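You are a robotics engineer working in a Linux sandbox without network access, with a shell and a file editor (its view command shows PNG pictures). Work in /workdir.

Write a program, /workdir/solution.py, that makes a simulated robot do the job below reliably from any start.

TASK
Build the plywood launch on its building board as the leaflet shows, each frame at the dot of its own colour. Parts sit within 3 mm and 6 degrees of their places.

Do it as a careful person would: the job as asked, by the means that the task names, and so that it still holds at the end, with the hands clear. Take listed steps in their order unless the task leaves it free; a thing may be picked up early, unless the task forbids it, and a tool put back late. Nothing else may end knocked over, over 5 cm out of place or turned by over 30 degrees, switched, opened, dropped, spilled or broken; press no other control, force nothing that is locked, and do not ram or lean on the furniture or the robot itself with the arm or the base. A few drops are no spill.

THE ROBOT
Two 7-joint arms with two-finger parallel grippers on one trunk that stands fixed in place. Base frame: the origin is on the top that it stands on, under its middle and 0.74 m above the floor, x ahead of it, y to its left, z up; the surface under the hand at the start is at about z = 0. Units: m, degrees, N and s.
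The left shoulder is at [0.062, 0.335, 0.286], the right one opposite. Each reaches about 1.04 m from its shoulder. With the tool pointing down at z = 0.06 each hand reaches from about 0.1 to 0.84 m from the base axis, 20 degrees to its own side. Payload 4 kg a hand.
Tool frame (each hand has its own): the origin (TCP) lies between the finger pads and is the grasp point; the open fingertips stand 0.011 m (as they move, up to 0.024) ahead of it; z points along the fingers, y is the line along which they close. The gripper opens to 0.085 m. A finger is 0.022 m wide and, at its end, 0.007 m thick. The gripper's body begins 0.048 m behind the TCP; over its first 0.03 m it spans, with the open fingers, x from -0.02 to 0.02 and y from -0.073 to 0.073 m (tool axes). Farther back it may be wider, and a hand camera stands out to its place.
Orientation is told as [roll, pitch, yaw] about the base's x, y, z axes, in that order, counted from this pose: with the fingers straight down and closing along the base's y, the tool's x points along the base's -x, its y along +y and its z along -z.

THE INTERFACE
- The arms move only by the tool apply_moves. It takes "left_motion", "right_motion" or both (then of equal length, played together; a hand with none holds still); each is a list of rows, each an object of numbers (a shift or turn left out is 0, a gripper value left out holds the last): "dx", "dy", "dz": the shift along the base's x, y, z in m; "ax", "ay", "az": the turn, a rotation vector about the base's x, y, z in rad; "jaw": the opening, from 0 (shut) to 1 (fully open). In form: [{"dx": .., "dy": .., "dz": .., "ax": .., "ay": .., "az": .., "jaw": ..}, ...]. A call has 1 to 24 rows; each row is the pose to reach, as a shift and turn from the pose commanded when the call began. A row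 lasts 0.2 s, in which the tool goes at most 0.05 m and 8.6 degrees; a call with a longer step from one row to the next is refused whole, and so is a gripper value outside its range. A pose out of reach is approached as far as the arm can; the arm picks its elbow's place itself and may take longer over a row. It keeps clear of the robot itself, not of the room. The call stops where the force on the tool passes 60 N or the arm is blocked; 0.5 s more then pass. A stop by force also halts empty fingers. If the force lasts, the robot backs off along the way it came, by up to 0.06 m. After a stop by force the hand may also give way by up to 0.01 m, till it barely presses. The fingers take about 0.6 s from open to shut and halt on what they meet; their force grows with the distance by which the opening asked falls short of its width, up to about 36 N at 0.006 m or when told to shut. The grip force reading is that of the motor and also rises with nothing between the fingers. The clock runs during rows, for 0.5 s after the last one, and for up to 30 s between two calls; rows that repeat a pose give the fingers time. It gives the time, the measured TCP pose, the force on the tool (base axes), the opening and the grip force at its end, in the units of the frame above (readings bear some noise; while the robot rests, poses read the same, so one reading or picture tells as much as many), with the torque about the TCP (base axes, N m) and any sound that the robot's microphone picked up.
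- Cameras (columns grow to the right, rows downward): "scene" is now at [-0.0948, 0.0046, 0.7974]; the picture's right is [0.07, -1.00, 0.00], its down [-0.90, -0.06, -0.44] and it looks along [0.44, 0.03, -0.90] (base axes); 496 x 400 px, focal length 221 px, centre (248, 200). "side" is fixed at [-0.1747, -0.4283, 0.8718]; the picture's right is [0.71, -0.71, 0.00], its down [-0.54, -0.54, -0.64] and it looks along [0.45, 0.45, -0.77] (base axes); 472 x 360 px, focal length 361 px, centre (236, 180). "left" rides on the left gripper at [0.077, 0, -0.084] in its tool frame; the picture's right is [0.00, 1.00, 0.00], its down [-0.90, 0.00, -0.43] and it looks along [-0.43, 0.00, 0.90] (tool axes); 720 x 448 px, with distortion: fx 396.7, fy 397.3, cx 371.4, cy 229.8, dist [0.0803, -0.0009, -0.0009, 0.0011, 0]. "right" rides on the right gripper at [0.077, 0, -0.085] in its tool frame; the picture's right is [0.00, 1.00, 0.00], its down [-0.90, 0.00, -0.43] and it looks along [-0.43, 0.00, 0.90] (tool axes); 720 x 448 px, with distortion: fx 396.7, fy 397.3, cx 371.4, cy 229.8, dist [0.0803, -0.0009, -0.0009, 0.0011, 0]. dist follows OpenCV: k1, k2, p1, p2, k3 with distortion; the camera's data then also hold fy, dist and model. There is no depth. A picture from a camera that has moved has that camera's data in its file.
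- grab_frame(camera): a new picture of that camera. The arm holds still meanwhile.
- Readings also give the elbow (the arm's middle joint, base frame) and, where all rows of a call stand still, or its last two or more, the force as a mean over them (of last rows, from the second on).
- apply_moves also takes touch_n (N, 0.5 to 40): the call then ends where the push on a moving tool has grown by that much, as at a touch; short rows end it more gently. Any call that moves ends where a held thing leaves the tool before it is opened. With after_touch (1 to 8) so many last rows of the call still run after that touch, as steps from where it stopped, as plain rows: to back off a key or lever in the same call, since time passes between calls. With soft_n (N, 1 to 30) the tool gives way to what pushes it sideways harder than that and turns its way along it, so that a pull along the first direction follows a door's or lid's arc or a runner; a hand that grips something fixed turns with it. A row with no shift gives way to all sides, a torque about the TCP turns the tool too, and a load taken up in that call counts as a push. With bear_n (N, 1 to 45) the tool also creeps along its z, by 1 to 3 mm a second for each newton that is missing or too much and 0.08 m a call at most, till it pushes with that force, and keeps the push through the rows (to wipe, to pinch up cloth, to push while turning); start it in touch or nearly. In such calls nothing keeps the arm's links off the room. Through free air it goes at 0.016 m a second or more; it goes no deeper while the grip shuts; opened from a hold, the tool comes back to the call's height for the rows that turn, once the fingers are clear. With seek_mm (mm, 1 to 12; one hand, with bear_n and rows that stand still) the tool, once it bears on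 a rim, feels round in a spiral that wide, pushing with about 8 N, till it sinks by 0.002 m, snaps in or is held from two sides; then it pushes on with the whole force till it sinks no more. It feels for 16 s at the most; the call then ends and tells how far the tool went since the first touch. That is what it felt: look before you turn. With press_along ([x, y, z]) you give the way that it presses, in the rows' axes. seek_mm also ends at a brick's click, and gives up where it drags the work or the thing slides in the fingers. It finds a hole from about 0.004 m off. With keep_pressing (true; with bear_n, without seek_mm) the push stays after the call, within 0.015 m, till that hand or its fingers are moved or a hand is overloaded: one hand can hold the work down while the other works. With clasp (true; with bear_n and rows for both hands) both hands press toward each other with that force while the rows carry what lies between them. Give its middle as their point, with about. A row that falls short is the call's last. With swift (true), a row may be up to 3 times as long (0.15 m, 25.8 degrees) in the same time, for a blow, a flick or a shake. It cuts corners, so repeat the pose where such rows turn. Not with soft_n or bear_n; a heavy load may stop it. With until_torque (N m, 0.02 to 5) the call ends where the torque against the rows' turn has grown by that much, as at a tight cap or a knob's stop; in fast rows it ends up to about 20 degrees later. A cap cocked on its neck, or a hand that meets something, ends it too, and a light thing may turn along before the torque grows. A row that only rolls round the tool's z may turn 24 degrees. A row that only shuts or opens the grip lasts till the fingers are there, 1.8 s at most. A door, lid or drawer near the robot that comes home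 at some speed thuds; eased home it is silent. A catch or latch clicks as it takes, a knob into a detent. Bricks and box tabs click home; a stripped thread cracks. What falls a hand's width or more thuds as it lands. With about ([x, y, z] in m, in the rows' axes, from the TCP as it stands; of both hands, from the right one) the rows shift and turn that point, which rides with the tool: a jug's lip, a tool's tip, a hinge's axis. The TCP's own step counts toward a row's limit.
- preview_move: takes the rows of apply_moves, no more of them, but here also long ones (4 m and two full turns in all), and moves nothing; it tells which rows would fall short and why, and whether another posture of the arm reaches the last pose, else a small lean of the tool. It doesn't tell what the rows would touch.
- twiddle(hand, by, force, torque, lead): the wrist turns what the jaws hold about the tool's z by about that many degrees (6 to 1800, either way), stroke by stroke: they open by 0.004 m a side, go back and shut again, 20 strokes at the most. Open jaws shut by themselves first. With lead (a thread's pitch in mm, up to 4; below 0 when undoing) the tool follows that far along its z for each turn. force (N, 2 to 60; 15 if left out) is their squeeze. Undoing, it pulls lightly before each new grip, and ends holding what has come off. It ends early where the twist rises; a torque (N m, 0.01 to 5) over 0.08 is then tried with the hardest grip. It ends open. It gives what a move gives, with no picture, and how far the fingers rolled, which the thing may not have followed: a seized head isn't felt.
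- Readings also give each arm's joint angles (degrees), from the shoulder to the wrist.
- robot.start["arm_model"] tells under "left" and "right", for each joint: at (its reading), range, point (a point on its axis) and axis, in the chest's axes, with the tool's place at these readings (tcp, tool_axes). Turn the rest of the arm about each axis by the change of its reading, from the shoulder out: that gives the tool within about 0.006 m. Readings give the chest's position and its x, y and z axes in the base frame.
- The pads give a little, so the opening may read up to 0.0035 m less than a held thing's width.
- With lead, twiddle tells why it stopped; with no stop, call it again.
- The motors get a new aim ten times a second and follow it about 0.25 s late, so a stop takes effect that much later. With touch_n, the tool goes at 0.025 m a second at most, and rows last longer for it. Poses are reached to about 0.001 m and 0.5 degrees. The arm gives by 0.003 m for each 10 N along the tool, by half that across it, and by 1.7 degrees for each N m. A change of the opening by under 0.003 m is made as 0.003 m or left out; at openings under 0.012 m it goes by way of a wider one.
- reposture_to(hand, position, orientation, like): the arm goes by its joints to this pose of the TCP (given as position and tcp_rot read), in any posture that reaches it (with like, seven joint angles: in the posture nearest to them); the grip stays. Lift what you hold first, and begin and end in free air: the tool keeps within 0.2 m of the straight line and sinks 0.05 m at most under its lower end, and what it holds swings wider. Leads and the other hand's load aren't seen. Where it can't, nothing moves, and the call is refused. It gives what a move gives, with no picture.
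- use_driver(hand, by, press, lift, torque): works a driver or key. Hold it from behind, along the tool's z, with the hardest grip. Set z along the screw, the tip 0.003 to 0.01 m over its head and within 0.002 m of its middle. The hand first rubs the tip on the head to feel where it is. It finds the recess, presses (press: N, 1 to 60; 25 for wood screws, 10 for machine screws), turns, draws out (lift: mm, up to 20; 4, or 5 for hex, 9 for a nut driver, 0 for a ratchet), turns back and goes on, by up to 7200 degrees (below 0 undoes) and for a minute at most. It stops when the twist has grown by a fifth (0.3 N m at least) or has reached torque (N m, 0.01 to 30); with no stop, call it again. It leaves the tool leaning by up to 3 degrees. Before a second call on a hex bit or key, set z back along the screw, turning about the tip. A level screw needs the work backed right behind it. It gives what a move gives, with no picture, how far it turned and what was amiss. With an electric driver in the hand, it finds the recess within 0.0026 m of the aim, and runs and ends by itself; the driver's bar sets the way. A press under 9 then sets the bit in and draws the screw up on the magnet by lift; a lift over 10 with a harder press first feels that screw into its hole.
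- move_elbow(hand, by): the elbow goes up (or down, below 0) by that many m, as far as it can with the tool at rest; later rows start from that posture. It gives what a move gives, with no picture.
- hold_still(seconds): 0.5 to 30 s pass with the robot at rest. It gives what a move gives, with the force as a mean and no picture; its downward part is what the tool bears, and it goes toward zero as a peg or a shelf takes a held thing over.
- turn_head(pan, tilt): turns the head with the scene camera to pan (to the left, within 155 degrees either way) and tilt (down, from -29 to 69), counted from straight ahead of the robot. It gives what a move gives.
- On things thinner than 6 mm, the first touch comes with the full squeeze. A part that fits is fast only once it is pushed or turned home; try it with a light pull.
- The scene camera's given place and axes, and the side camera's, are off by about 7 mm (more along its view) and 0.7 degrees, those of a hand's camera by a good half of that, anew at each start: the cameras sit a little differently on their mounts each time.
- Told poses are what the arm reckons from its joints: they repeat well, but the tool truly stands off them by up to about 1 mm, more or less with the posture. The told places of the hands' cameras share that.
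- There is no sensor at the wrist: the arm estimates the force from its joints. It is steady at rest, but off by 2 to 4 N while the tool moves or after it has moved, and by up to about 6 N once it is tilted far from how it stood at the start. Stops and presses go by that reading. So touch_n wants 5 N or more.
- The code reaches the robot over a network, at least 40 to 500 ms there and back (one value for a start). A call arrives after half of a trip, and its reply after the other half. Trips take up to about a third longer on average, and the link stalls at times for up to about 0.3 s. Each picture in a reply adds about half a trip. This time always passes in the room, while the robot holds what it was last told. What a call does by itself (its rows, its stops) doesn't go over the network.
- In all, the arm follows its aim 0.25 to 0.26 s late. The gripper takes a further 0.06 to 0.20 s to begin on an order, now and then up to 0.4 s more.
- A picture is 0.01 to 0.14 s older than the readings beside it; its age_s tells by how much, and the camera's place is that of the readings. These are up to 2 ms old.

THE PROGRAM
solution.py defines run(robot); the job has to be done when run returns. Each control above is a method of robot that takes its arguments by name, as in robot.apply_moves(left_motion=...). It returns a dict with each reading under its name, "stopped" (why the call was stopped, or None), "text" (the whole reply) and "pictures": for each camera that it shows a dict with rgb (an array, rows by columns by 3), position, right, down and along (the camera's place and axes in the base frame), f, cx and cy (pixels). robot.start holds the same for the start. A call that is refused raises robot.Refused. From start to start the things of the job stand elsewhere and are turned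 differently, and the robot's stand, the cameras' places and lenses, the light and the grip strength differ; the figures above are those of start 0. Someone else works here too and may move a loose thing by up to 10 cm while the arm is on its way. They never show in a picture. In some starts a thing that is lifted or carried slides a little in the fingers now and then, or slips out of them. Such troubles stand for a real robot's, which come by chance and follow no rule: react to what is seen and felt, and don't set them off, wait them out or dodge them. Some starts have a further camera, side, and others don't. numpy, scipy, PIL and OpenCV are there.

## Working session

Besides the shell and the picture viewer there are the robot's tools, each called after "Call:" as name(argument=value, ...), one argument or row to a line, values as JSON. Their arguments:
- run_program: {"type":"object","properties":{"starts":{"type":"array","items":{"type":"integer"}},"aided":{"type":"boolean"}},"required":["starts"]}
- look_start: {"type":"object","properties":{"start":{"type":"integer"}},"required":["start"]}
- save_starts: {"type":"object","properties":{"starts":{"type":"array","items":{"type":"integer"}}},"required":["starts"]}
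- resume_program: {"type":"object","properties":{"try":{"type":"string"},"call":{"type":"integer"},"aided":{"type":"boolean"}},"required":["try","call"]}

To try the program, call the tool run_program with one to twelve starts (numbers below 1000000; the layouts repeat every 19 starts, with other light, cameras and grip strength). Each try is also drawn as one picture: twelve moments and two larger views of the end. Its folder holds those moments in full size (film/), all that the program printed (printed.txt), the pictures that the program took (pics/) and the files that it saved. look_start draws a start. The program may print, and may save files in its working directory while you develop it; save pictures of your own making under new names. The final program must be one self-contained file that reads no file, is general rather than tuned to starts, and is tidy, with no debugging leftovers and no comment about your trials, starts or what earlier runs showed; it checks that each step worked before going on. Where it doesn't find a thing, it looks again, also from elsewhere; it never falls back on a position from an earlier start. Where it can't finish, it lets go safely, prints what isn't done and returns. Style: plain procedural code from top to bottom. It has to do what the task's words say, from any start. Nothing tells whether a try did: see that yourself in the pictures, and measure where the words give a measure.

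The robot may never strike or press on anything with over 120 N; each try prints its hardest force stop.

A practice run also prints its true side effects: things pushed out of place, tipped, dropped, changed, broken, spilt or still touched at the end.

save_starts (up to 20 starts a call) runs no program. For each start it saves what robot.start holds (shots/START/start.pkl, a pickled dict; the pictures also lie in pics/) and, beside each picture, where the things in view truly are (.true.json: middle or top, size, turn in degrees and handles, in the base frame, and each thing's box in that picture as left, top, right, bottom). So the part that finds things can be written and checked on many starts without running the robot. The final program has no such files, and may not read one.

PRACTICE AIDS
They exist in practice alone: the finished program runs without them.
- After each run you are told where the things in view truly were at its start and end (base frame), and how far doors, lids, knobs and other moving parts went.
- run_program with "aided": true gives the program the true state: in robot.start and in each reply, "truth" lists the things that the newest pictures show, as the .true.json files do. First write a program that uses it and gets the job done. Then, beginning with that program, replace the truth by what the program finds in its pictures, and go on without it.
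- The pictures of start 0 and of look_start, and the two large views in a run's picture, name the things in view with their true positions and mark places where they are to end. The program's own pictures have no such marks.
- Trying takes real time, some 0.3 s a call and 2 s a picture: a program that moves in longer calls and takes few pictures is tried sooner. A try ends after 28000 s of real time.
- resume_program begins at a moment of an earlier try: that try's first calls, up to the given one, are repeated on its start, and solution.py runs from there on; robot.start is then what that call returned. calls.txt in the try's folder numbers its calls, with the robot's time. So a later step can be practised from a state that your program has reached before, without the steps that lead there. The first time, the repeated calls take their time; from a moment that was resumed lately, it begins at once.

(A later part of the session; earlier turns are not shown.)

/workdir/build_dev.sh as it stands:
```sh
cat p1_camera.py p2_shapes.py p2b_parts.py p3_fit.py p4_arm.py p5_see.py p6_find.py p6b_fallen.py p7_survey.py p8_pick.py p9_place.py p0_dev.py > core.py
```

```bash
cd /workdir && cat p7_survey.py p5_see.py p3_fit.py
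```

```text
# ---------------------------------------------------------------- looking over the bench

# Points of the bench in the boat's frame (mm), with the camera's distance, the hand's yaw and its lean.
# The first three of each hand show the board.
TOUR = {
    "left": [(110, 0, 0.28, 110, 5), (90, 150, 0.40, 180, 20), (110, -20, 0.36, -100, 10),
             (-220, -40, 0.42, 180, 10), (-230, 230, 0.42, 180, 25)],
    "right": [(150, 0, 0.28, -110, 5), (160, -50, 0.40, 190, 10), (190, 90, 0.38, 100, 15),
              (440, -20, 0.42, 180, 10), (430, 270, 0.42, 180, 25)],
}
BENCH = ((0.08, 0.08, 0), (0.42, 0.52))


def find_board():
    """The rough poses of the board and the leaflets, from the head's camera."""
    view = as_view("scene", cell["start"]["pictures"]["scene"])
    looks = [(*spot_board(view), view)]
    for pan, down in ((0, 64), (25, 60), (-25, 60), (0, 50), (50, 60), (-50, 60)):
        if looks[-1][0] < 1.47:
            send("turn_head", pan=pan, tilt=down)
            view = take_picture("scene")
            looks.append((*spot_board(view), view))
    merit, board, view = max(looks, key=lambda look: look[0])
    if merit < 1.3:
        raise Trouble("the building board wasn't found")
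    cell["board"] = board
    cell["leaflets"] = [fit_leaflet(board @ shift(0.05, 0.265), [view], [0.1, 0.06, 0.15]), board @ shift(0.826, 0.277)]


def fit_leaflet(T, views, ranges):
    def place(x):
        return T @ nudge(np.r_[x[:2], 0, 0, 0, x[2]])

    return place(fit([(view, SHAPES["leaflet"], place) for view in views], [0.06, 0.05, 0.1], ranges)[0])


def tour(hand, turned=0):
    """The hand's pictures of its half of the bench, each with the readings that go with it."""
    park(other(hand))
    set_opening(hand, FULL_OPENING)
    views = []
    for x, y, distance, yaw, lean in TOUR[hand]:
        for change in (turned, turned + 20, turned - 20):
            goal = looking_at(carry(cell["board"], (x * MM, y * MM, 0)), distance, yaw + change, lean)
            angles = best_posture(hand, [goal], load_of(hand))[0]
            if angles is not None:
                travel(hand, goal, angles)
                views.append(take_picture(hand))
                break
    return views


def rests_of(kind):
    return [shift(z=0.004 if kind in ("keel", "stringer", "mast") or kind.endswith("frame") else 0)]


def known_things(without=None):
    return [(SHAPES[thing["kind"]], thing["pose"]) for thing in cell["things"] if thing["pose"] is not None and thing is not without]


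def survey():
    """Measures the cameras' mounts, the board, the racks and where the parts lie."""
    find_board()
    rough = cell["board"]
    views = {hand: tour(hand) for hand in HANDS}
    park("right")
    boards = [calibrate(hand, [views[hand][k] for k in (2, 0, 1)]) for hand in HANDS]
    board = cell["board"] = boards[0] @ nudge(six_of(inv(boards[0]) @ boards[1]) / 2)
    views = views["left"] + views["right"]
    for view in views:
        view["pose"] = view["told"] @ cell["mount"][view["camera"]]
    cell["leaflets"] = [fit_leaflet(board @ inv(rough) @ T, views, [0.03, 0.025, 0.06]) for T in cell["leaflets"]]
    cell["fixtures"] = [(SHAPES["board"], board), (SHAPES["next kit"], board)]
    racks = {}
    for kind, middle in (("keel rack", (0.135, 0.16, 0)), ("frame rack", (-0.15, 0.06, 0))):
        T, sure = find(kind, views, [np.eye(4)], [], carry(board, middle), (0.22, 0.25))
        if sure > 0.2:
            cell["fixtures"].append((SHAPES[kind], T))
            racks[kind.split()[0]] = T[:3, 3]
    for thing in sorted(cell["things"], key=lambda thing: list(LOOKS).index(thing["kind"])):
        rack = racks.get(thing["kind"].split()[-1])
        if rack is None or not spot(thing, views, rack, (0.18, 0.18)):
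            spot(thing, views, carry(board, BENCH[0]), BENCH[1])
        if thing["kind"] == "mast" and thing["pose"] is not None:
            cell["fixtures"].append((SHAPES["mast stand"], pose(thing["pose"][:3, 3] * [1, 1, 0])))


def spot(thing, views, middle, reach):
    """Looks for a part in pictures and notes its pose; tells whether it is there."""
    others = known_things(thing)
    slots = [rack @ shift(x, y, 0.004) for model, rack in cell["fixtures"] if model is SHAPES["frame rack"] and thing["kind"].endswith("frame")
             for x in (-0.0525, 0, 0.0525) for y in (-0.065, 0.065)]
    slots = [slot for slot in slots if all(difference(slot, T)[0] > 0.01 for _, T in others)]
    T, sure = find(thing["kind"], views, rests_of(thing["kind"]), others, middle, reach, slots)
    note("spot", thing["kind"], round(sure, 2), None if T is None else brief(inv(cell["board"]) @ T))  # DEV
    if sure < 0.17:
        return False
    note_pose(thing, T, leeway(thing["kind"]))
    if thing["kind"] == "wheelhouse":
        thing["bow"] = 0
        note_bow(thing, views)
    return True


def note_pose(thing, T, ranges, views=()):
    """Notes where a loose part lies, how far it may be off that, and the pictures that its height rests on."""
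    thing.update(pose=T, leeway=ranges, views=list(views), last=None)


def spot_fallen(thing, views, middle, reach):
    """Looks for a part that may lie in any way, then again from close by, and notes its pose; tells whether it is there."""
    kind, model, others = thing["kind"], SHAPES[thing["kind"]], obstacles(thing)
    radius = length(model["points"] - middle_of(model)).max()
    T, share = find_fallen(kind, views, others, middle, reach, [T for T in (thing["last"], seat_of(thing)) if T is not None])
    note("fallen", kind, round(share, 2), brief(inv(cell["board"]) @ T))  # DEV
    dump_views(thing, views, middle, reach)  # DEV
    if share < 0.45:
        return False
    middle = carry(T, middle_of(model))
    views = views_of(middle, 0.19 + radius, (-5, 10, -20, 25), 4)
    T, share = find_fallen(kind, views, others, middle, (radius + 0.01,) * 2, [T])
    note("closer", kind, laid_flat(kind, T) is not None, round(share, 2), brief(inv(cell["board"]) @ T), true_error(kind, T))  # DEV
    dump_views(thing, views, middle, (radius + 0.01,) * 2, T)  # DEV
    if share < 0.55:
        return False
    if FITS[kind][0] == 0:
        T = T @ turn("z", np.degrees(np.arctan2(T[2, 1], T[2, 0])))
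    if laid_flat(kind, T) is not None:
        note_pose(thing, laid_flat(kind, T), np.array([0.004, 0.004, 0, 0, 0, min(0.004 / radius, 0.1)]))
    else:
        note_pose(thing, T, np.array([0.003] * 3 + [min(0.002 / radius, 0.1)] * 3), views)
    if kind == "wheelhouse":
        thing["bow"] = 0
        note_bow(thing, views)
    return True


def note_bow(thing, views):
    """Adds what the views show of the way that the wheelhouse faces."""
    thing["bow"] += bow_first(thing["pose"], views, obstacles(thing))
    if thing["bow"] < 0:
        thing["pose"], thing["bow"] = thing["pose"] @ turn("z", 180), -thing["bow"]


def views_of(point, distance, leans, count):
    """Pictures of a point from several sides, by the hand that is best placed for it."""
    options, points = [], cloud(obstacles())
    for hand in HANDS:
        for yaw in range(0, 360, 30):
            for rank, lean in enumerate(leans):
                goal = looking_at(point, distance, yaw, lean)
                angles, cost = best_posture(hand, [goal], load_with(FULL_OPENING), alone(hand))
                sight = np.linspace(carry(goal @ CAMERA_MOUNT, (0, 0, 0)), point, 30)[:-3]
                if angles is not None and hand_room(goal, FULL_OPENING, points) > 0.025 and to_furniture(sight).min() > 0.005:
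                    options.append((cost + rank, hand, yaw, goal))
                    break
    chosen, views = [], []
    for _, hand, yaw, goal in sorted(options, key=lambda option: option[0]):
        if len(chosen) < count and all(abs((yaw - seen + 180) % 360 - 180) > 80 for _, seen, _ in chosen):
            chosen.append((hand, yaw, goal))
    for hand, _, goal in sorted(chosen, key=lambda choice: choice[:2]):
        park(other(hand))
        travel(hand, goal)
        set_opening(hand, FULL_OPENING)
        views.append(take_picture(hand))
        views[-1]["screens"] += [(SHAPES["leaflet stand"], T) for T in cell["leaflets"]]
    if not views:
        raise Trouble("no hand can look at the place")
    return views


def look_for(thing):
    """Finds a part anew: first about where it was last seen, then all over the bench, from two sets of places."""
    def found(views, middle, reach):
        return (not thing["fallen"] and spot(thing, views, middle, reach)) or spot_fallen(thing, views, middle, reach)

    model = SHAPES[thing["kind"]]
    if thing["last"] is not None:
        last, radius = carry(thing["last"], middle_of(model)), length(model["points"]).max()
        if found(views_of(last * [1, 1, 0], 0.33 + radius / 2, (10, 25, -5), 4), last, (0.13 + radius,) * 2):
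            return
    for turned in (0, 35):
        if found(tour("left", turned) + tour("right", -turned), carry(cell["board"], BENCH[0]), BENCH[1]):
            return
    thing["last"] = None
    raise Trouble(f"the {thing['kind']} wasn't found")


# ---------------------------------------------------------------- pictures

def as_view(camera, picture):
    u, _, v = np.linalg.svd(np.array([picture["right"], picture["down"], picture["along"]], float).T)
    view = {"camera": camera, "rgb": np.ascontiguousarray(picture["rgb"], np.uint8), "told": pose(picture["position"], u @ v),
            "K": np.array([[picture["f"], 0, picture["cx"]], [0, picture.get("fy", picture["f"]), picture["cy"]], [0, 0, 1.0]]),
            "dist": np.array(picture.get("dist", np.zeros(5)), float), "screens": []}
    view["pose"] = view["told"] @ cell["mount"].get(camera, np.eye(4))
    return view


def blocked_pixels(view):
    """Where a hand's picture shows the robot, a leaflet or the room instead of the mat and what is on it."""
    hand, eye = view["camera"], view["pose"][:3, 3]
    h, w = view["rgb"].shape[:2]
    d = unit(rays(view, np.stack(np.meshgrid(np.arange(4, w, 8), np.arange(4, h, 8)), -1)))
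    end = np.minimum(eye[2] / np.maximum(-d[:, 2], 1e-3), 1.0)
    ground = carry(inv(cell["board"]), eye + end[:, None] * d)
    far, hit = np.full(len(d), 0.05), (end > 0.99) | (ground[:, 0] < -0.42) | (abs(ground[:, 1] - 0.065) > 0.42)
    for _ in range(30):
        points = eye + far[:, None] * d
        room = np.minimum(np.minimum(to_furniture(points), to_robot(points, hand)), to_column(points, hand))
        hit |= room < 0.001
        far = np.minimum(far + np.maximum(room, 0.006), end)
    mask = cv2.resize(hit.reshape(-1, len(range(4, w, 8))).astype(np.uint8), (w, h), interpolation=cv2.INTER_NEAREST)
    return grown(mask | silhouette(view, view["screens"]), 3)


def take_picture(camera):
    view = as_view(camera, cell["robot"].grab_frame(camera=camera)["pictures"][camera])
    view["n"] = DEV.get("pics", 0)  # DEV
    if camera in HANDS:
        view["tool"] = view["told"] @ inv(CAMERA_MOUNT)
        view["opening"] = opening(camera)
        view["screens"] = [(hand_shape(opening(camera)), view["tool"])]
        view["blocked"] = blocked_pixels(view)
    return view


def looking_at(point, distance, yaw, lean):
    """The tool's pose that puts the point in the middle of its camera's picture."""
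    T = upright((0, 0, 0), yaw, lean)
    return pose(point - carry(T @ CAMERA_MOUNT, (0, 0, distance))) @ T


def spot_board(view):
    """How well the head's picture shows a bright oblong of the board's size with green mat on all sides, and its rough pose."""
    rgb = view["rgb"].astype(np.float32)
    light = np.minimum(rgb.min(2) / np.percentile(rgb.min(2), 99.5), 1)
    green = np.clip((rgb[..., 1] / (rgb[..., 0] + 1) - 1.08) / 0.2, 0, 1)
    grid = np.stack(np.meshgrid(np.arange(-0.7, 0.7, 0.003), np.arange(-0.4, 0.4, 0.003), [0.0]), -1)[:, :, 0]
    best = (-1, None)
    for yaw in range(-130, -49, 2):
        places = carry(shift(0.33, 0, 0.012) @ turn("z", yaw), grid)
        pixels = project(view, places)
        bright, mat = sample(light, pixels), sample(green, pixels)
        sides = [np.roll(cv2.blur(mat, size), sign * far, axis) for size, far, axis in (((115, 5), 25, 0), ((5, 41), 62, 1)) for sign in (1, -1)]
        sides = np.sqrt(np.maximum(sides, 0))
        merit = (cv2.blur(bright - mat, (115, 41)) + 0.7 * sides.mean(0) + 0.3 * sides.min(0))[28:-28, 65:-65]
        at = np.unravel_index(np.argmax(merit), merit.shape)
        if merit[at] > best[0]:
            best = (merit[at], pose(places[28:, 65:][at] * [1, 1, 0]) @ turn("z", yaw) @ shift(-0.135))
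            DEV["merit"] = (merit, places[28:-28, 65:-65])  # DEV
    return best


def calibrate(hand, views):
    """Finds how the hand's camera sits on its mount, and the board's pose, from pictures of the board."""
    board, model = cell["board"], SHAPES["board"]
    flat, share, _ = fit([(views[0], model, lambda x: board @ shift(0.135) @ nudge(np.r_[x[:3], 0, 0, x[3]]) @ shift(-0.135))],
                         [0.03, 0.03, 0.007, 0.04], [0.036, 0.036, 0.008, 0.05])
    board = board @ shift(0.135) @ nudge(np.r_[flat[:3], 0, 0, flat[3]]) @ shift(-0.135)
    seen = []
    for view in views:
        x, share, count = fit([(view, model, lambda x: board @ shift(0.135) @ nudge(x) @ shift(-0.135))],
                              [0.015] * 3 + [0.02] * 3, [0.018, 0.018, 0.006, 0, 0, 0.012])
        if share > 0.5 and count > 150:
            seen.append((view["told"], inv(view["pose"]) @ board @ shift(0.135) @ nudge(x) @ shift(-0.135), view))
    if len(seen) < 2:
        raise Trouble(f"the {hand} camera didn't see the board well")
    board = pose(board[:3, 3] * [1, 1, 0], board[:3, :3])
    spreads = np.array([0.005] * 3 + [0.006] * 3 + [0.03, 0.03, 0.0003, 0.0005, 0.0005, 0.04])
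    corners = np.array([(x, y, 0.012) for x in (-0.04, 0.31) for y in (-0.065, 0.065)])

    def misses(x):
        return np.concatenate([(carry(told @ nudge(x[:6]) @ T, corners) - carry(board @ nudge(x[6:]), corners)).ravel() / 0.0007
                               for told, T, _ in seen] + [x / spreads])

    result = least_squares(misses, np.zeros(12), x_scale=spreads)
    cell["mount"][hand] = nudge(result.x[:6])
    return board @ nudge(result.x[6:])


# ---------------------------------------------------------------- fitting shapes to the edges in pictures

def edges_in_view(view, model, T, screens):
    """The numbers of a shape's edge points that the view shows, their pixels and the directions across them."""
    eye = view["pose"][:3, 3]
    points = carry(T, model["points"])
    sight = carry(inv(T), eye) - model["points"]
    outline = (model["sides"][0] * sight).sum(1) * (model["sides"][1] * sight).sum(1) <= 0
    pixels = project(view, points)
    along = project(view, carry(T, model["points"] + MM * model["tangents"])) - pixels
    seen = np.flatnonzero(outline & in_picture(view, pixels, 5) & (np.linalg.norm(along, axis=1) * np.linalg.norm(sight, axis=1) > 0.2 * MM * view["K"][0, 0]))
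    seen = seen[~hidden(eye, points[seen], [(model, T)] + view["screens"] + list(screens))]
    return seen, pixels[seen], unit(along[seen])[:, ::-1] * [1, -1]


def edge_strength(view, pixels, across, offsets):
    """How strong an edge, lying as expected, is at each offset across each pixel."""
    if "slopes" not in view:
        smooth = cv2.GaussianBlur(np.sqrt(view["rgb"].astype(np.float32) + 8) * 20, (0, 0), 0.7)
        view["slopes"] = [cv2.Scharr(smooth, -1, dx, 1 - dx, scale=1 / 32) for dx in (1, 0)]
    along = across[:, ::-1] * [1, -1]
    line = pixels[:, None] + offsets[:, None] * across[:, None]
    gx, gy = [sum(sample(slope, line + k * along[:, None]) for k in (-1.5, 0, 1.5)) / 3 for slope in view["slopes"]]
    normal = np.linalg.norm(gx * across[:, :1, None] + gy * across[:, 1:, None], axis=2)
    askew = np.linalg.norm(gx * along[:, :1, None] + gy * along[:, 1:, None], axis=2)
    return np.maximum(normal - askew, 0)


def linearise(shots, x, offsets, screens, most):
    """Edge strengths across all seen points, and how far (pixels) each point moves across its edge with each unknown."""
    strengths, rates = [np.zeros((0, len(offsets)))], [np.zeros((0, len(x)))]
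    for view, model, place in shots:
        seen, pixels, across = edges_in_view(view, model, place(x), screens)
        keep = np.unique(np.linspace(0, len(seen) - 1, min(len(seen), most)).astype(int))
        if len(keep):
            points, pixels, across = model["points"][seen[keep]], pixels[keep], across[keep]
            strengths.append(edge_strength(view, pixels, across, offsets))
            rates.append(np.stack([((project(view, carry(place(x + d), points)) - pixels) * across).sum(1) / 1e-5
                                   for d in 1e-5 * np.eye(len(x))], 1))
    return np.concatenate(strengths), np.concatenate(rates)


def search(shots, x, ranges, screens):
    """The best values of the unknowns on a grid that reaches so far about x."""
    offsets = np.arange(-80.0, 81.0)
    strength, rates = linearise(shots, x, offsets, screens, 500 // len(shots))
    if len(rates) < 10:
        return x
    sweeps = np.percentile(abs(rates), 85, axis=0) * ranges
    step = 1.0
    while np.prod(2 * np.ceil(sweeps / step) + 1) > 30000:
        step *= 1.15
    axes = [np.linspace(-r, r, 2 * int(n) + 1) if n else [0.0] for r, n in zip(ranges, np.ceil(sweeps / step))]
    grid = np.stack(np.meshgrid(*axes), -1).reshape(-1, len(x))
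    merit = cv2.dilate((strength / (strength + 6)).astype(np.float32), np.ones((1, 2 * int(step / 2) + 1)))
    merit = cv2.GaussianBlur(merit, (7, 1), 0.4 * step)
    merit[:, [0, -1]] = 0
    total = np.zeros(len(grid))
    for row, rate in zip(merit, rates):
        total += row[np.clip(grid @ rate + 80.5, 0, 160).astype(int)]
    return x + grid[np.argmax(total * (1 - 0.03 * ((grid / np.maximum(ranges, 1e-9)) ** 2).sum(1)))]


def fit(shots, spreads, ranges=None, screens=(), x=None):
    """Finds the unknowns x that lay shapes on their edges. A shot is (view, shape, function from x to the shape's pose).

    Returns x, the share of the seen edge points that lie on an edge, and their number."""
    spreads = np.array(spreads, float)
    x = np.zeros(len(spreads)) if x is None else x
    if ranges is not None:
        for part in (1, 0.3):
            x = search(shots, x, np.array(ranges, float) * part, screens)
    offsets = np.arange(-4, 4.01, 0.25)
    for reach in (2.0, 1.3, 1.0, 0.8):
        strength, rates = linearise(shots, x, offsets, screens, 700)
        if len(rates) < 10:
            return x, 0.0, len(rates)
        strength = cv2.GaussianBlur(strength, (7, 1), 1.3)
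        peak = (strength[:, 1:-1] >= strength[:, :-2]) & (strength[:, 1:-1] > strength[:, 2:])
        best = 1 + np.argmax(peak * np.sqrt(strength[:, 1:-1]) * np.exp(-0.5 * (offsets[1:-1] / reach) ** 2), 1)
        a, b, c = [strength[np.arange(len(best)), best + k] for k in (-1, 0, 1)]
        found = offsets[best] + 0.25 * np.clip((a - c) / np.minimum(2 * (a - 2 * b + c), -1e-6), -0.5, 0.5)
        trust = peak.any(1) * b ** 2 / (b ** 2 + 16)
        step = np.zeros(len(x))
        for _ in range(6):
            weight = trust / (1 + ((found - rates @ step) / (0.6 * reach)) ** 2)
            step = np.linalg.solve(rates.T @ (rates * weight[:, None]) + np.diag(spreads ** -2.0),
                                   rates.T @ (weight * found) - x / spreads ** 2)
        x = x + step
    return x, float(np.mean((abs(found - rates @ step) < 1.0) & (trust > 0.3))), len(rates)
```

```bash
cd /workdir && cat t16.py t11.py dev.py; cat mk.py mkfinal.py
```

```text
"""all dumps: first stage then seeded second"""
from dev import *
import sys,time,re
def terr(kind,T):
    t=DEV['truth']; t=t.get('things') if isinstance(t,dict) else t
    import core
    c=[x for x in t or [] if core._KIND.get(x['name'],x['name'].replace(' dot',''))==kind]
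    if not c: return 'no truth'
    P=carry(T,SHAPES[kind]['points']); m=carry(T,middle_of(SHAPES[kind])); x=min(c,key=lambda x:length(np.array(x['centre'])-m))
    return 'err %s z %s'%(np.round((np.array(x['centre'])-m)*1e3),np.round((np.array(x['foot_top_z'])-[P[:,2].min(),P[:,2].max()])*1e3,1))
for a in sys.argv[1:]:
    r,ns=a.split(':'); d=rundir(r); L=[l.split()[2] for l in open(d+'/notes.txt') if re.match(r' *\d+ +\d+ (fallen|closer) ',l)]; G=[]
    for n in ([int(k) for k in ns.split(',')] if ns else range(1,len(L)+1)):
        thing,views,middle,rch,T0=lost(d+'/lost_%d.pkl'%n); kind=thing['kind']; t=time.time(); DEV['tried']=[]
        T,flat,share=find_fallen(kind,views,obstacles(thing),middle,rch,G if L[n-1]=='closer' else []); G=[(T,flat)] if T is not None else []
        print(r[-2:],n,L[n-1],kind,'%.0fs'%(time.time()-t),'%.2f'%share,flat,None if T is None else (brief(inv(cell['board'])@T)+' '+terr(kind,T)),flush=True)
from dev import *
import sys,time
ims=[]; G=[]
for f in sys.argv[1:]:
    r,n=f.split(':'); f=rundir(r)+'/lost_%s.pkl'%n
    thing,views,middle,rch,T0=lost(f); kind=thing['kind']; t=time.time(); DEV['tried']=[]
    others=obstacles(thing); T,sure=find_fallen(kind,views,others,middle,rch,G or [seat_of(thing)]); G=[T] if os.environ.get("G") else []
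    print(f[5:],kind,'%.1fs'%(time.time()-t),'%.2f'%sure,None if T is None else (brief(inv(cell['board'])@T),true_error(kind,T)))
    for w,c,s,n,fl,P in sorted(DEV['tried'],key=lambda a:-a[0])[:int(os.environ.get('N',0))]: print('    %.0f cov %.0f share %.2f n %d %s'%(w/1e3,c,s,n,fl),brief(inv(cell['board'])@P))
    if T is not None:
        row=[pshow(V,kind,T,others=others,pad=int(os.environ.get('P',25))) for V in (views*2)[:4]]
        V=dict(views[0]); V['rgb']=np.dstack([((evidence(views[0],kind,others)+1)*127).astype(np.uint8)]*3); row.append(pshow(V,kind,T,pad=int(os.environ.get('P',25)))); ims+=row
grid(ims,5)
import json,glob,os
from core import *
from mont import mont
MOUNT=pose((0.077,0,-0.0845),np.array([[0,1,0],[-0.90183,0,-0.43209],[-0.43209,0,0.90183]]).T)
def load(f,err=None):
    c=json.load(open(f[:-4]+'.json')); rgb=cv2.imread(f)[...,::-1].copy()
    R=np.array([c['right'],c['down'],c['along']]).T; u,s,v=np.linalg.svd(R); R=u@v
    V=dict(rgb=rgb,told=pose(c['position'],R),K=np.array([[c['f'],0,c['cx']],[0,c.get('fy',c['f']),c['cy']],[0,0,1.]]),dist=np.array(c.get('dist',[0]*5),float),name=f,screens=[])
    V['pose']=V['told']@(nudge(np.array(err)) if err is not None else np.eye(4)); V['tool']=V['told']@inv(MOUNT)
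    return V
def ortho(V,T,xr,yr,res=0.25,grid=10,label=True):
    """picture of plane z=0 of pose T; x to the right, y up; mm"""
    xs=np.arange(xr[0],xr[1],res)+res/2; ys=np.arange(yr[1],yr[0],-res)-res/2
    X,Y=np.meshgrid(xs,ys); P=carry(T,np.stack([X,Y,0*X],-1)*MM); px=project(V,P)
    im=cv2.remap(V['rgb'],px.astype(np.float32),None,cv2.INTER_CUBIC)[...,::-1].copy()
    if grid:
        ov=im.copy()
        for x in np.arange(np.ceil(xr[0]/grid)*grid,xr[1],grid):
            u=int(round((x-xr[0])/res)); cv2.line(ov,(u,0),(u,im.shape[0]),(255,255,0),1)
        for y in np.arange(np.ceil(yr[0]/grid)*grid,yr[1],grid):
            v=int(round((yr[1]-y)/res)); cv2.line(ov,(0,v),(im.shape[1],v),(255,255,0),1)
        im=cv2.addWeighted(im,.7,ov,.3,0)
        st=grid*max(1,int(np.ceil(36*res/grid)))
        for x in np.arange(np.ceil(xr[0]/st)*st,xr[1],st): cv2.putText(im,'%g'%x,(int((x-xr[0])/res)+1,12),0,.38,(0,255,255),1)
        for y in np.arange(np.ceil(yr[0]/st)*st,yr[1],st): cv2.putText(im,'%g'%y,(1,int((yr[1]-y)/res)-2),0,.38,(0,255,255),1)
    return im
E4R=np.array([-0.0030068,-0.001136,0.00665,0.0059288,0.0014829,-0.0000937])  # start 0 right camera
def R4(n): return load(f'runs/004_start0/pics/{n:03d}_right.png',E4R)
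def vstack(ims):
    w=max(i.shape[1] for i in ims); return np.vstack([np.pad(i,((0,4),(0,w-i.shape[1]),(0,0))) for i in ims])
def hstack(ims):
    h=max(i.shape[0] for i in ims); return np.hstack([np.pad(i,((0,h-i.shape[0]),(0,4),(0,0))) for i in ims])
def bright(im,g=0.6): return (255*(im/255.)**g).astype(np.uint8)
B0=shift(0.2395,0.2058,-0.0003)@turn('z',-89.93)
def overlay(V,things,scale=2,crop=None,screens=(),g=0.75,pad=14):
    im=cv2.resize(bright(V['rgb'][...,::-1],g),None,fx=scale,fy=scale,interpolation=cv2.INTER_CUBIC); allp=[]
    for m,T in things:
        seen,px,ac=edges_in_view(V,m,T,[t for t in list(things)+list(screens) if t[1] is not T]); allp.append(px)
        for p in (px+.5)*scale-.5: cv2.circle(im,(int(round(p[0]*16)),int(round(p[1]*16))),int(10),(255,0,255),-1,cv2.LINE_AA,4)
    if crop=='auto':
        a=np.concatenate(allp); crop=(*np.maximum(a.min(0)-pad,0),*(a.max(0)+pad)) if len(a) else None
    if crop: im=im[int(crop[1]*scale):int(crop[3]*scale),int(crop[0]*scale):int(crop[2]*scale)]
    return im
def fit_dims(builder,par,obs,groups=None,gs=(.002,.002,.0005,.002,.002,.02),vs=(.0002,)*3+(.0005,)*3,ps=1.0,reaches=(3,3,2,2,1.3,1,1,.8),show=True):
    """builder(**par)->shape; obs=[(view,T,group)]; returns par, poses"""
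    names=list(par); p0=np.array([par[k] for k in names],float); G=1+max(o[2] for o in obs); n=len(names)
    x=np.zeros(n+6*G+6*len(obs)); sp=np.r_[[ps]*n,np.tile(gs,G),np.tile(vs,len(obs))]
    offs=np.arange(-7,7.01,.25)
    def P(i,x): return obs[i][1]@nudge(x[n+6*obs[i][2]:][:6])@nudge(x[n+6*G+6*i:][:6])
    for reach in reaches:
        pp=p0+x[:n]+1.234e-4; M=builder(**dict(zip(names,pp))); Md=[builder(**dict(zip(names,pp+1e-5*e))) for e in np.eye(n)]
        J=[];F=[];W=[]
        for i,(V,T,g) in enumerate(obs):
            seen,px,ac=edges_in_view(V,M,P(i,x),[])
            if not len(seen): continue
            st=cv2.GaussianBlur(edge_strength(V,px,ac,offs),(7,1),1.3)
            peak=(st[:,1:-1]>=st[:,:-2])&(st[:,1:-1]>st[:,2:]); b=1+np.argmax(peak*np.sqrt(st[:,1:-1])*np.exp(-.5*(offs[1:-1]/reach)**2),1)
            a_,b_,c_=[st[np.arange(len(b)),b+k] for k in(-1,0,1)]
            F.append(offs[b]+.25*np.clip((a_-c_)/np.minimum(2*(a_-2*b_+c_),-1e-6),-.5,.5)); W.append(peak.any(1)*b_**2/(b_**2+16))
            j=np.zeros((len(seen),len(x)))
            for k in range(n):
                if len(Md[k]['points'])==len(M['points']): j[:,k]=((project(V,carry(P(i,x),Md[k]['points'][seen]))-px)*ac).sum(1)/1e-5
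            for k in list(range(n+6*g,n+6*g+6))+list(range(n+6*G+6*i,n+6*G+6*i+6)):
                d=np.zeros(len(x)); d[k]=1e-6; j[:,k]=((project(V,carry(P(i,x+d),M['points'][seen]))-px)*ac).sum(1)/1e-6
            J.append(j)
        J=np.concatenate(J);F=np.concatenate(F);W=np.concatenate(W); s=np.zeros(len(x))
        for _ in range(8):
            w=W/(1+((F-J@s)/(.6*reach))**2); H=J.T@(J*w[:,None])+np.diag(sp**-2.); s=np.linalg.solve(H,J.T@(w*F)-x/sp**2)
        x=x+s
    sd=np.sqrt(np.diag(np.linalg.inv(H)))
    out=dict(zip(names,p0+x[:n]))
    if show:
        print(' '.join('%s=%.2f(%.2f)'%(k,out[k],sd[i]) for i,k in enumerate(names)),'| inl %.2f'%np.mean((abs(F-J@s)<1)&(W>.3)))
        print(' groups',[np.round(x[n+6*g:][:6]*1e3,1).tolist() for g in range(G)])
    return out,[P(i,x) for i in range(len(obs))]
E4L=np.array([-0.00067, 0.00087, -0.0066, -0.00041, -0.00243, 0.00033])
def L4(n): return load(f'runs/004_start0/pics/{n:03d}_left.png',E4L)
import pickle
class Fake:
    class Refused(Exception): pass
    def __init__(s,n):
        s.start=pickle.load(open(f'shots/{n}/start.pkl','rb')); s.r=dict(s.start); s.log=[]
    def reposture_to(s,hand,position,orientation,like):
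        s.log.append((hand,'repost',np.round(position,3).tolist(),np.round(orientation).tolist(),np.round(like).tolist()))
        s.r=dict(s.r); s.r[hand+'_position']=position; s.r[hand+'_tcp_rot']=orientation; s.r[hand+'_joint angles']=like; return s.r
    def apply_moves(s,**k):
        hand=[h for h in HANDS if h+'_motion' in k][0]; row=k[hand+'_motion'][-1]; T=tool_pose(hand); s.r=dict(s.r)
        g=lambda a:[row.get(c,0) for c in a]
        T=pose(T[:3,3]+g(('dx','dy','dz')),Rotation.from_rotvec(g(('ax','ay','az'))).as_matrix()@T[:3,:3])
        s.r[hand+'_joint angles']=reach(hand,[joints(hand)],T)[0][0].tolist(); s.r[hand+'_position']=T[:3,3].tolist()
        s.r[hand+'_tcp_rot']=Rotation.from_matrix(T[:3,:3]@TOOL_DOWN[:3,:3]).as_euler('xyz',degrees=True).tolist()
        if 'jaw' in row: s.r[hand+'_opening']=row['jaw']*.085
        s.log.append((hand,'move',np.round(T[:3,3],3).tolist())); return s.r
def truth(n):
    return json.load(open(f'shots/{n%19}/pics/000_scene.true.json'))['things']
def true_board(n):
    k=truth(n)[0]['centre']; return shift(k[0]-.205,k[1]+.138,0)@turn('z',-90)
def fake(n):
    F=Fake(n); cell.update(mat={},robot=F,start=F.start,reading=F.r,board=true_board(n),mount={},held={},things=[],fixtures=[],parked={},leaflets=[true_board(n)@shift(.082,.287),true_board(n)@shift(.826,.277)]); return F
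DATA={1:'007',3:'007',8:'007',24:'008',29:'008',31:'008',32:'008',33:'008',36:'008',37:'008'}
KIND={'plywood keel':'keel','ballast saddle':'saddle','deck stringer':'stringer','wheelhouse roof':'roof','ship funnel':'funnel'}
def true_things(n):
    out=[]
    for t in truth(n):
        k=KIND.get(t['name'],t['name'].replace(' dot','')); out.append((k,shift(t['centre'][0],t['centre'][1],t['foot_top_z'][0])@turn('z',t['yaw'])))
    return out
LEAF={1:(58.3,284.3,.2),3:(67.7,269.4,3.1),24:(66.6,279.5,.3),8:(75,279.4,0),29:(12.3,286.8,-.2),31:(104.3,282.4,-1.1),32:(75.3,278.4,-.1),33:(81.5,279.2,-.5),36:(67.6,249.7,.4),37:(74.2,278.7,.3)}
def data(n):
    f=f'cache/{n}.pkl'; F=fake(n%19)
    if not os.path.exists(f):
        os.makedirs('cache',exist_ok=True)
        B,log=pickle.load(open(f'runs/{DATA[n]}_start{n}/log.pkl','rb')); cell['board']=B; log=log[:10]
        for h,ids in (('left',[1,0,2] if n<19 else [2,0,1]),('right',[6,5,7] if n<19 else [7,5,6])):
            cell['board']=calibrate(h,[log[i] for i in ids])
        cell['leaflets']=[cell['board']@shift(LEAF[n][0]*MM,LEAF[n][1]*MM)@turn('z',LEAF[n][2]),cell['board']@shift(.826,.277)]
        for V in log:
            V['pose']=V['told']@cell['mount'][V['camera']]; V.pop('slopes',None); cell['reading']=V['reading']; V['screens']=[(hand_shape(V['opening']),V['tool'])]; V['blocked']=blocked_pixels(V)
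        pickle.dump((cell['board'],cell['mount'],log),open(f,'wb'))
    cell['board'],cell['mount'],log=pickle.load(open(f,'rb'))
    return log

def rundir(r): return glob.glob('runs/%03d*'%r if isinstance(r,int) else 'runs/%s*'%r)[0]
def kept(r):
    d=rundir(r); n,K=pickle.load(open(d+'/kept.pkl','rb')); fs=sorted(glob.glob(d+'/pics/*.png'),key=lambda f:int(os.path.basename(f).split('_')[0]))[-n:]
    for k in K:
        V=k['view']; k['file']=fs[k['n']-1]; V['screens']=[(hand_shape(w,10 if h==V['camera'] else 15),T) for h,(w,T) in k['hands'].items()]
    return K
def kview(k):
    V=k['view']
    if 'rgb' not in V: V['rgb']=cv2.imread(k['file'])[...,::-1].copy()
    return V
def kshow(k,scale=2,pad=25,plain=False,last=1,size=None):
    V=kview(k); th=[(SHAPES[a],T) for a,T in k['things']]
    px=np.concatenate([project(V,carry(T,m['points'])) for m,T in th[-last:]]); h,w=V['rgb'].shape[:2]
    crop=(max(px[:,0].min()-pad,0),max(px[:,1].min()-pad,0),min(px[:,0].max()+pad,w),min(px[:,1].max()+pad,h))
    if size: scale=size/max(crop[2]-crop[0],crop[3]-crop[1])
    im=overlay(V,[] if plain else th,scale,crop).copy(); cv2.putText(im,'%d %s'%(k['call'],k['name']),(2,12),0,.42,(0,255,255),1); return im
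def grid(ims,cols,f='view/a.png'): cv2.imwrite(f,vstack([hstack(ims[i:i+cols]) for i in range(0,len(ims),cols)]))
def obs_of(K,names,most=8):
    ks=[k for k in K if k['name'] in names]; groups={}
    for k in ks: groups.setdefault((os.path.dirname(k['file']),k['call']),[]).append(k)
    gs=list(groups.values()); gs=[gs[i] for i in np.unique(np.linspace(0,len(gs)-1,most).astype(int))]; obs=[]
    for g,kk in enumerate(gs):
        for k in kk:
            V=kview(k); V['screens']=V['screens'][:2]+[(SHAPES[a],T) for a,T in k['things'][:-1]]; obs.append((V,k['things'][-1][1],g))
    return obs
def put_state(s):
    cell.update(s); cell['fixtures']=[(SHAPES[a],T) for a,T in s['fixtures']]; cell['reading']=s['now']
def st(r,call):
    put_state(pickle.load(open(rundir(r)+'/st_%s.pkl'%call,'rb'))[1])
def picfiles(d):
    n=pickle.load(open(d+'/kept.pkl','rb'))[0]; return sorted(glob.glob(d+'/pics/*.png'),key=lambda f:int(os.path.basename(f).split('_')[0]))[-n:]
def lost(f):
    k,s,views,tr,middle,reach_,T=pickle.load(open(f,'rb')); put_state(s); fs=picfiles(os.path.dirname(f)); DEV['truth']=tr
    for V in views:
        V['screens']=[(hand_shape(V['opening']),V['tool'])]; V['rgb']=cv2.imread(fs[V['n']-1])[...,::-1].copy(); V['blocked']=np.unpackbits(V['blocked']).reshape(V['rgb'].shape[:2])
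    return cell['things'][k],views,middle,reach_,T
def pshow(V,kind,T,size=250,pad=25,others=()):
    m=SHAPES[kind]; px=project(V,carry(T,m['points'])); h,w=V['rgb'].shape[:2]; c=(px.min(0)+px.max(0))/2; r=min(np.ptp(px,axis=0).max()/2+pad,220)
    c=np.clip(c,r,[w-r,h-r]); return overlay(V,[(m,T)],size/2/r,(c[0]-r,c[1]-r,c[0]+r,c[1]+r),screens=others)
"""mk.py [until=K] [from=RUN:K]  -> solution.py (dev build); prints the call to resume from"""
import sys,os,base64,pickle,glob
os.system('sh build_dev.sh'); s=open('core.py').read()
o=dict(a.split('=') for a in sys.argv[1:])
if 'until' in o: s+='\nDEV["until"]=%s\n'%o['until']
if 'kinds' in o: s+='\nDEV["kinds"]=%r\n'%o['kinds'].split(',')
for k in ('drop','seed','tries','slide','again'):
    if k in o: s+='\nDEV[%r]=%s\n'%(k,o[k])
if 'from' in o:
    r,k=o['from'].split(':'); d=glob.glob('runs/%s*'%r)[0]; b=open(f'{d}/state_{k}.pkl','rb').read()
    s+='\nDEV["state"]=%r\n'%base64.b64encode(b).decode(); print(d,'call',pickle.loads(b)[0])
if 'exp' in o: s+='\n'+open(o['exp']).read()
open('solution.py','w').write(s)
"""mkfinal.py -> solution.py without the development aids"""
import re,os
s=''.join(open(f).read() for f in 'p1_camera.py p2_shapes.py p2b_parts.py p3_fit.py p4_arm.py p5_see.py p6_find.py p6b_fallen.py p7_survey.py p8_pick.py p9_place.py'.split())
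s=''.join(l for l in s.splitlines(True) if not l.rstrip().endswith('# DEV'))
assert 'DEV' not in s and not re.search(r'\bnote\(|\bkeep\(|\bbrief\(',s)
compile(s,'solution.py','exec'); open('solution.py','w').write(s); print(len(s.splitlines()),'lines')
```

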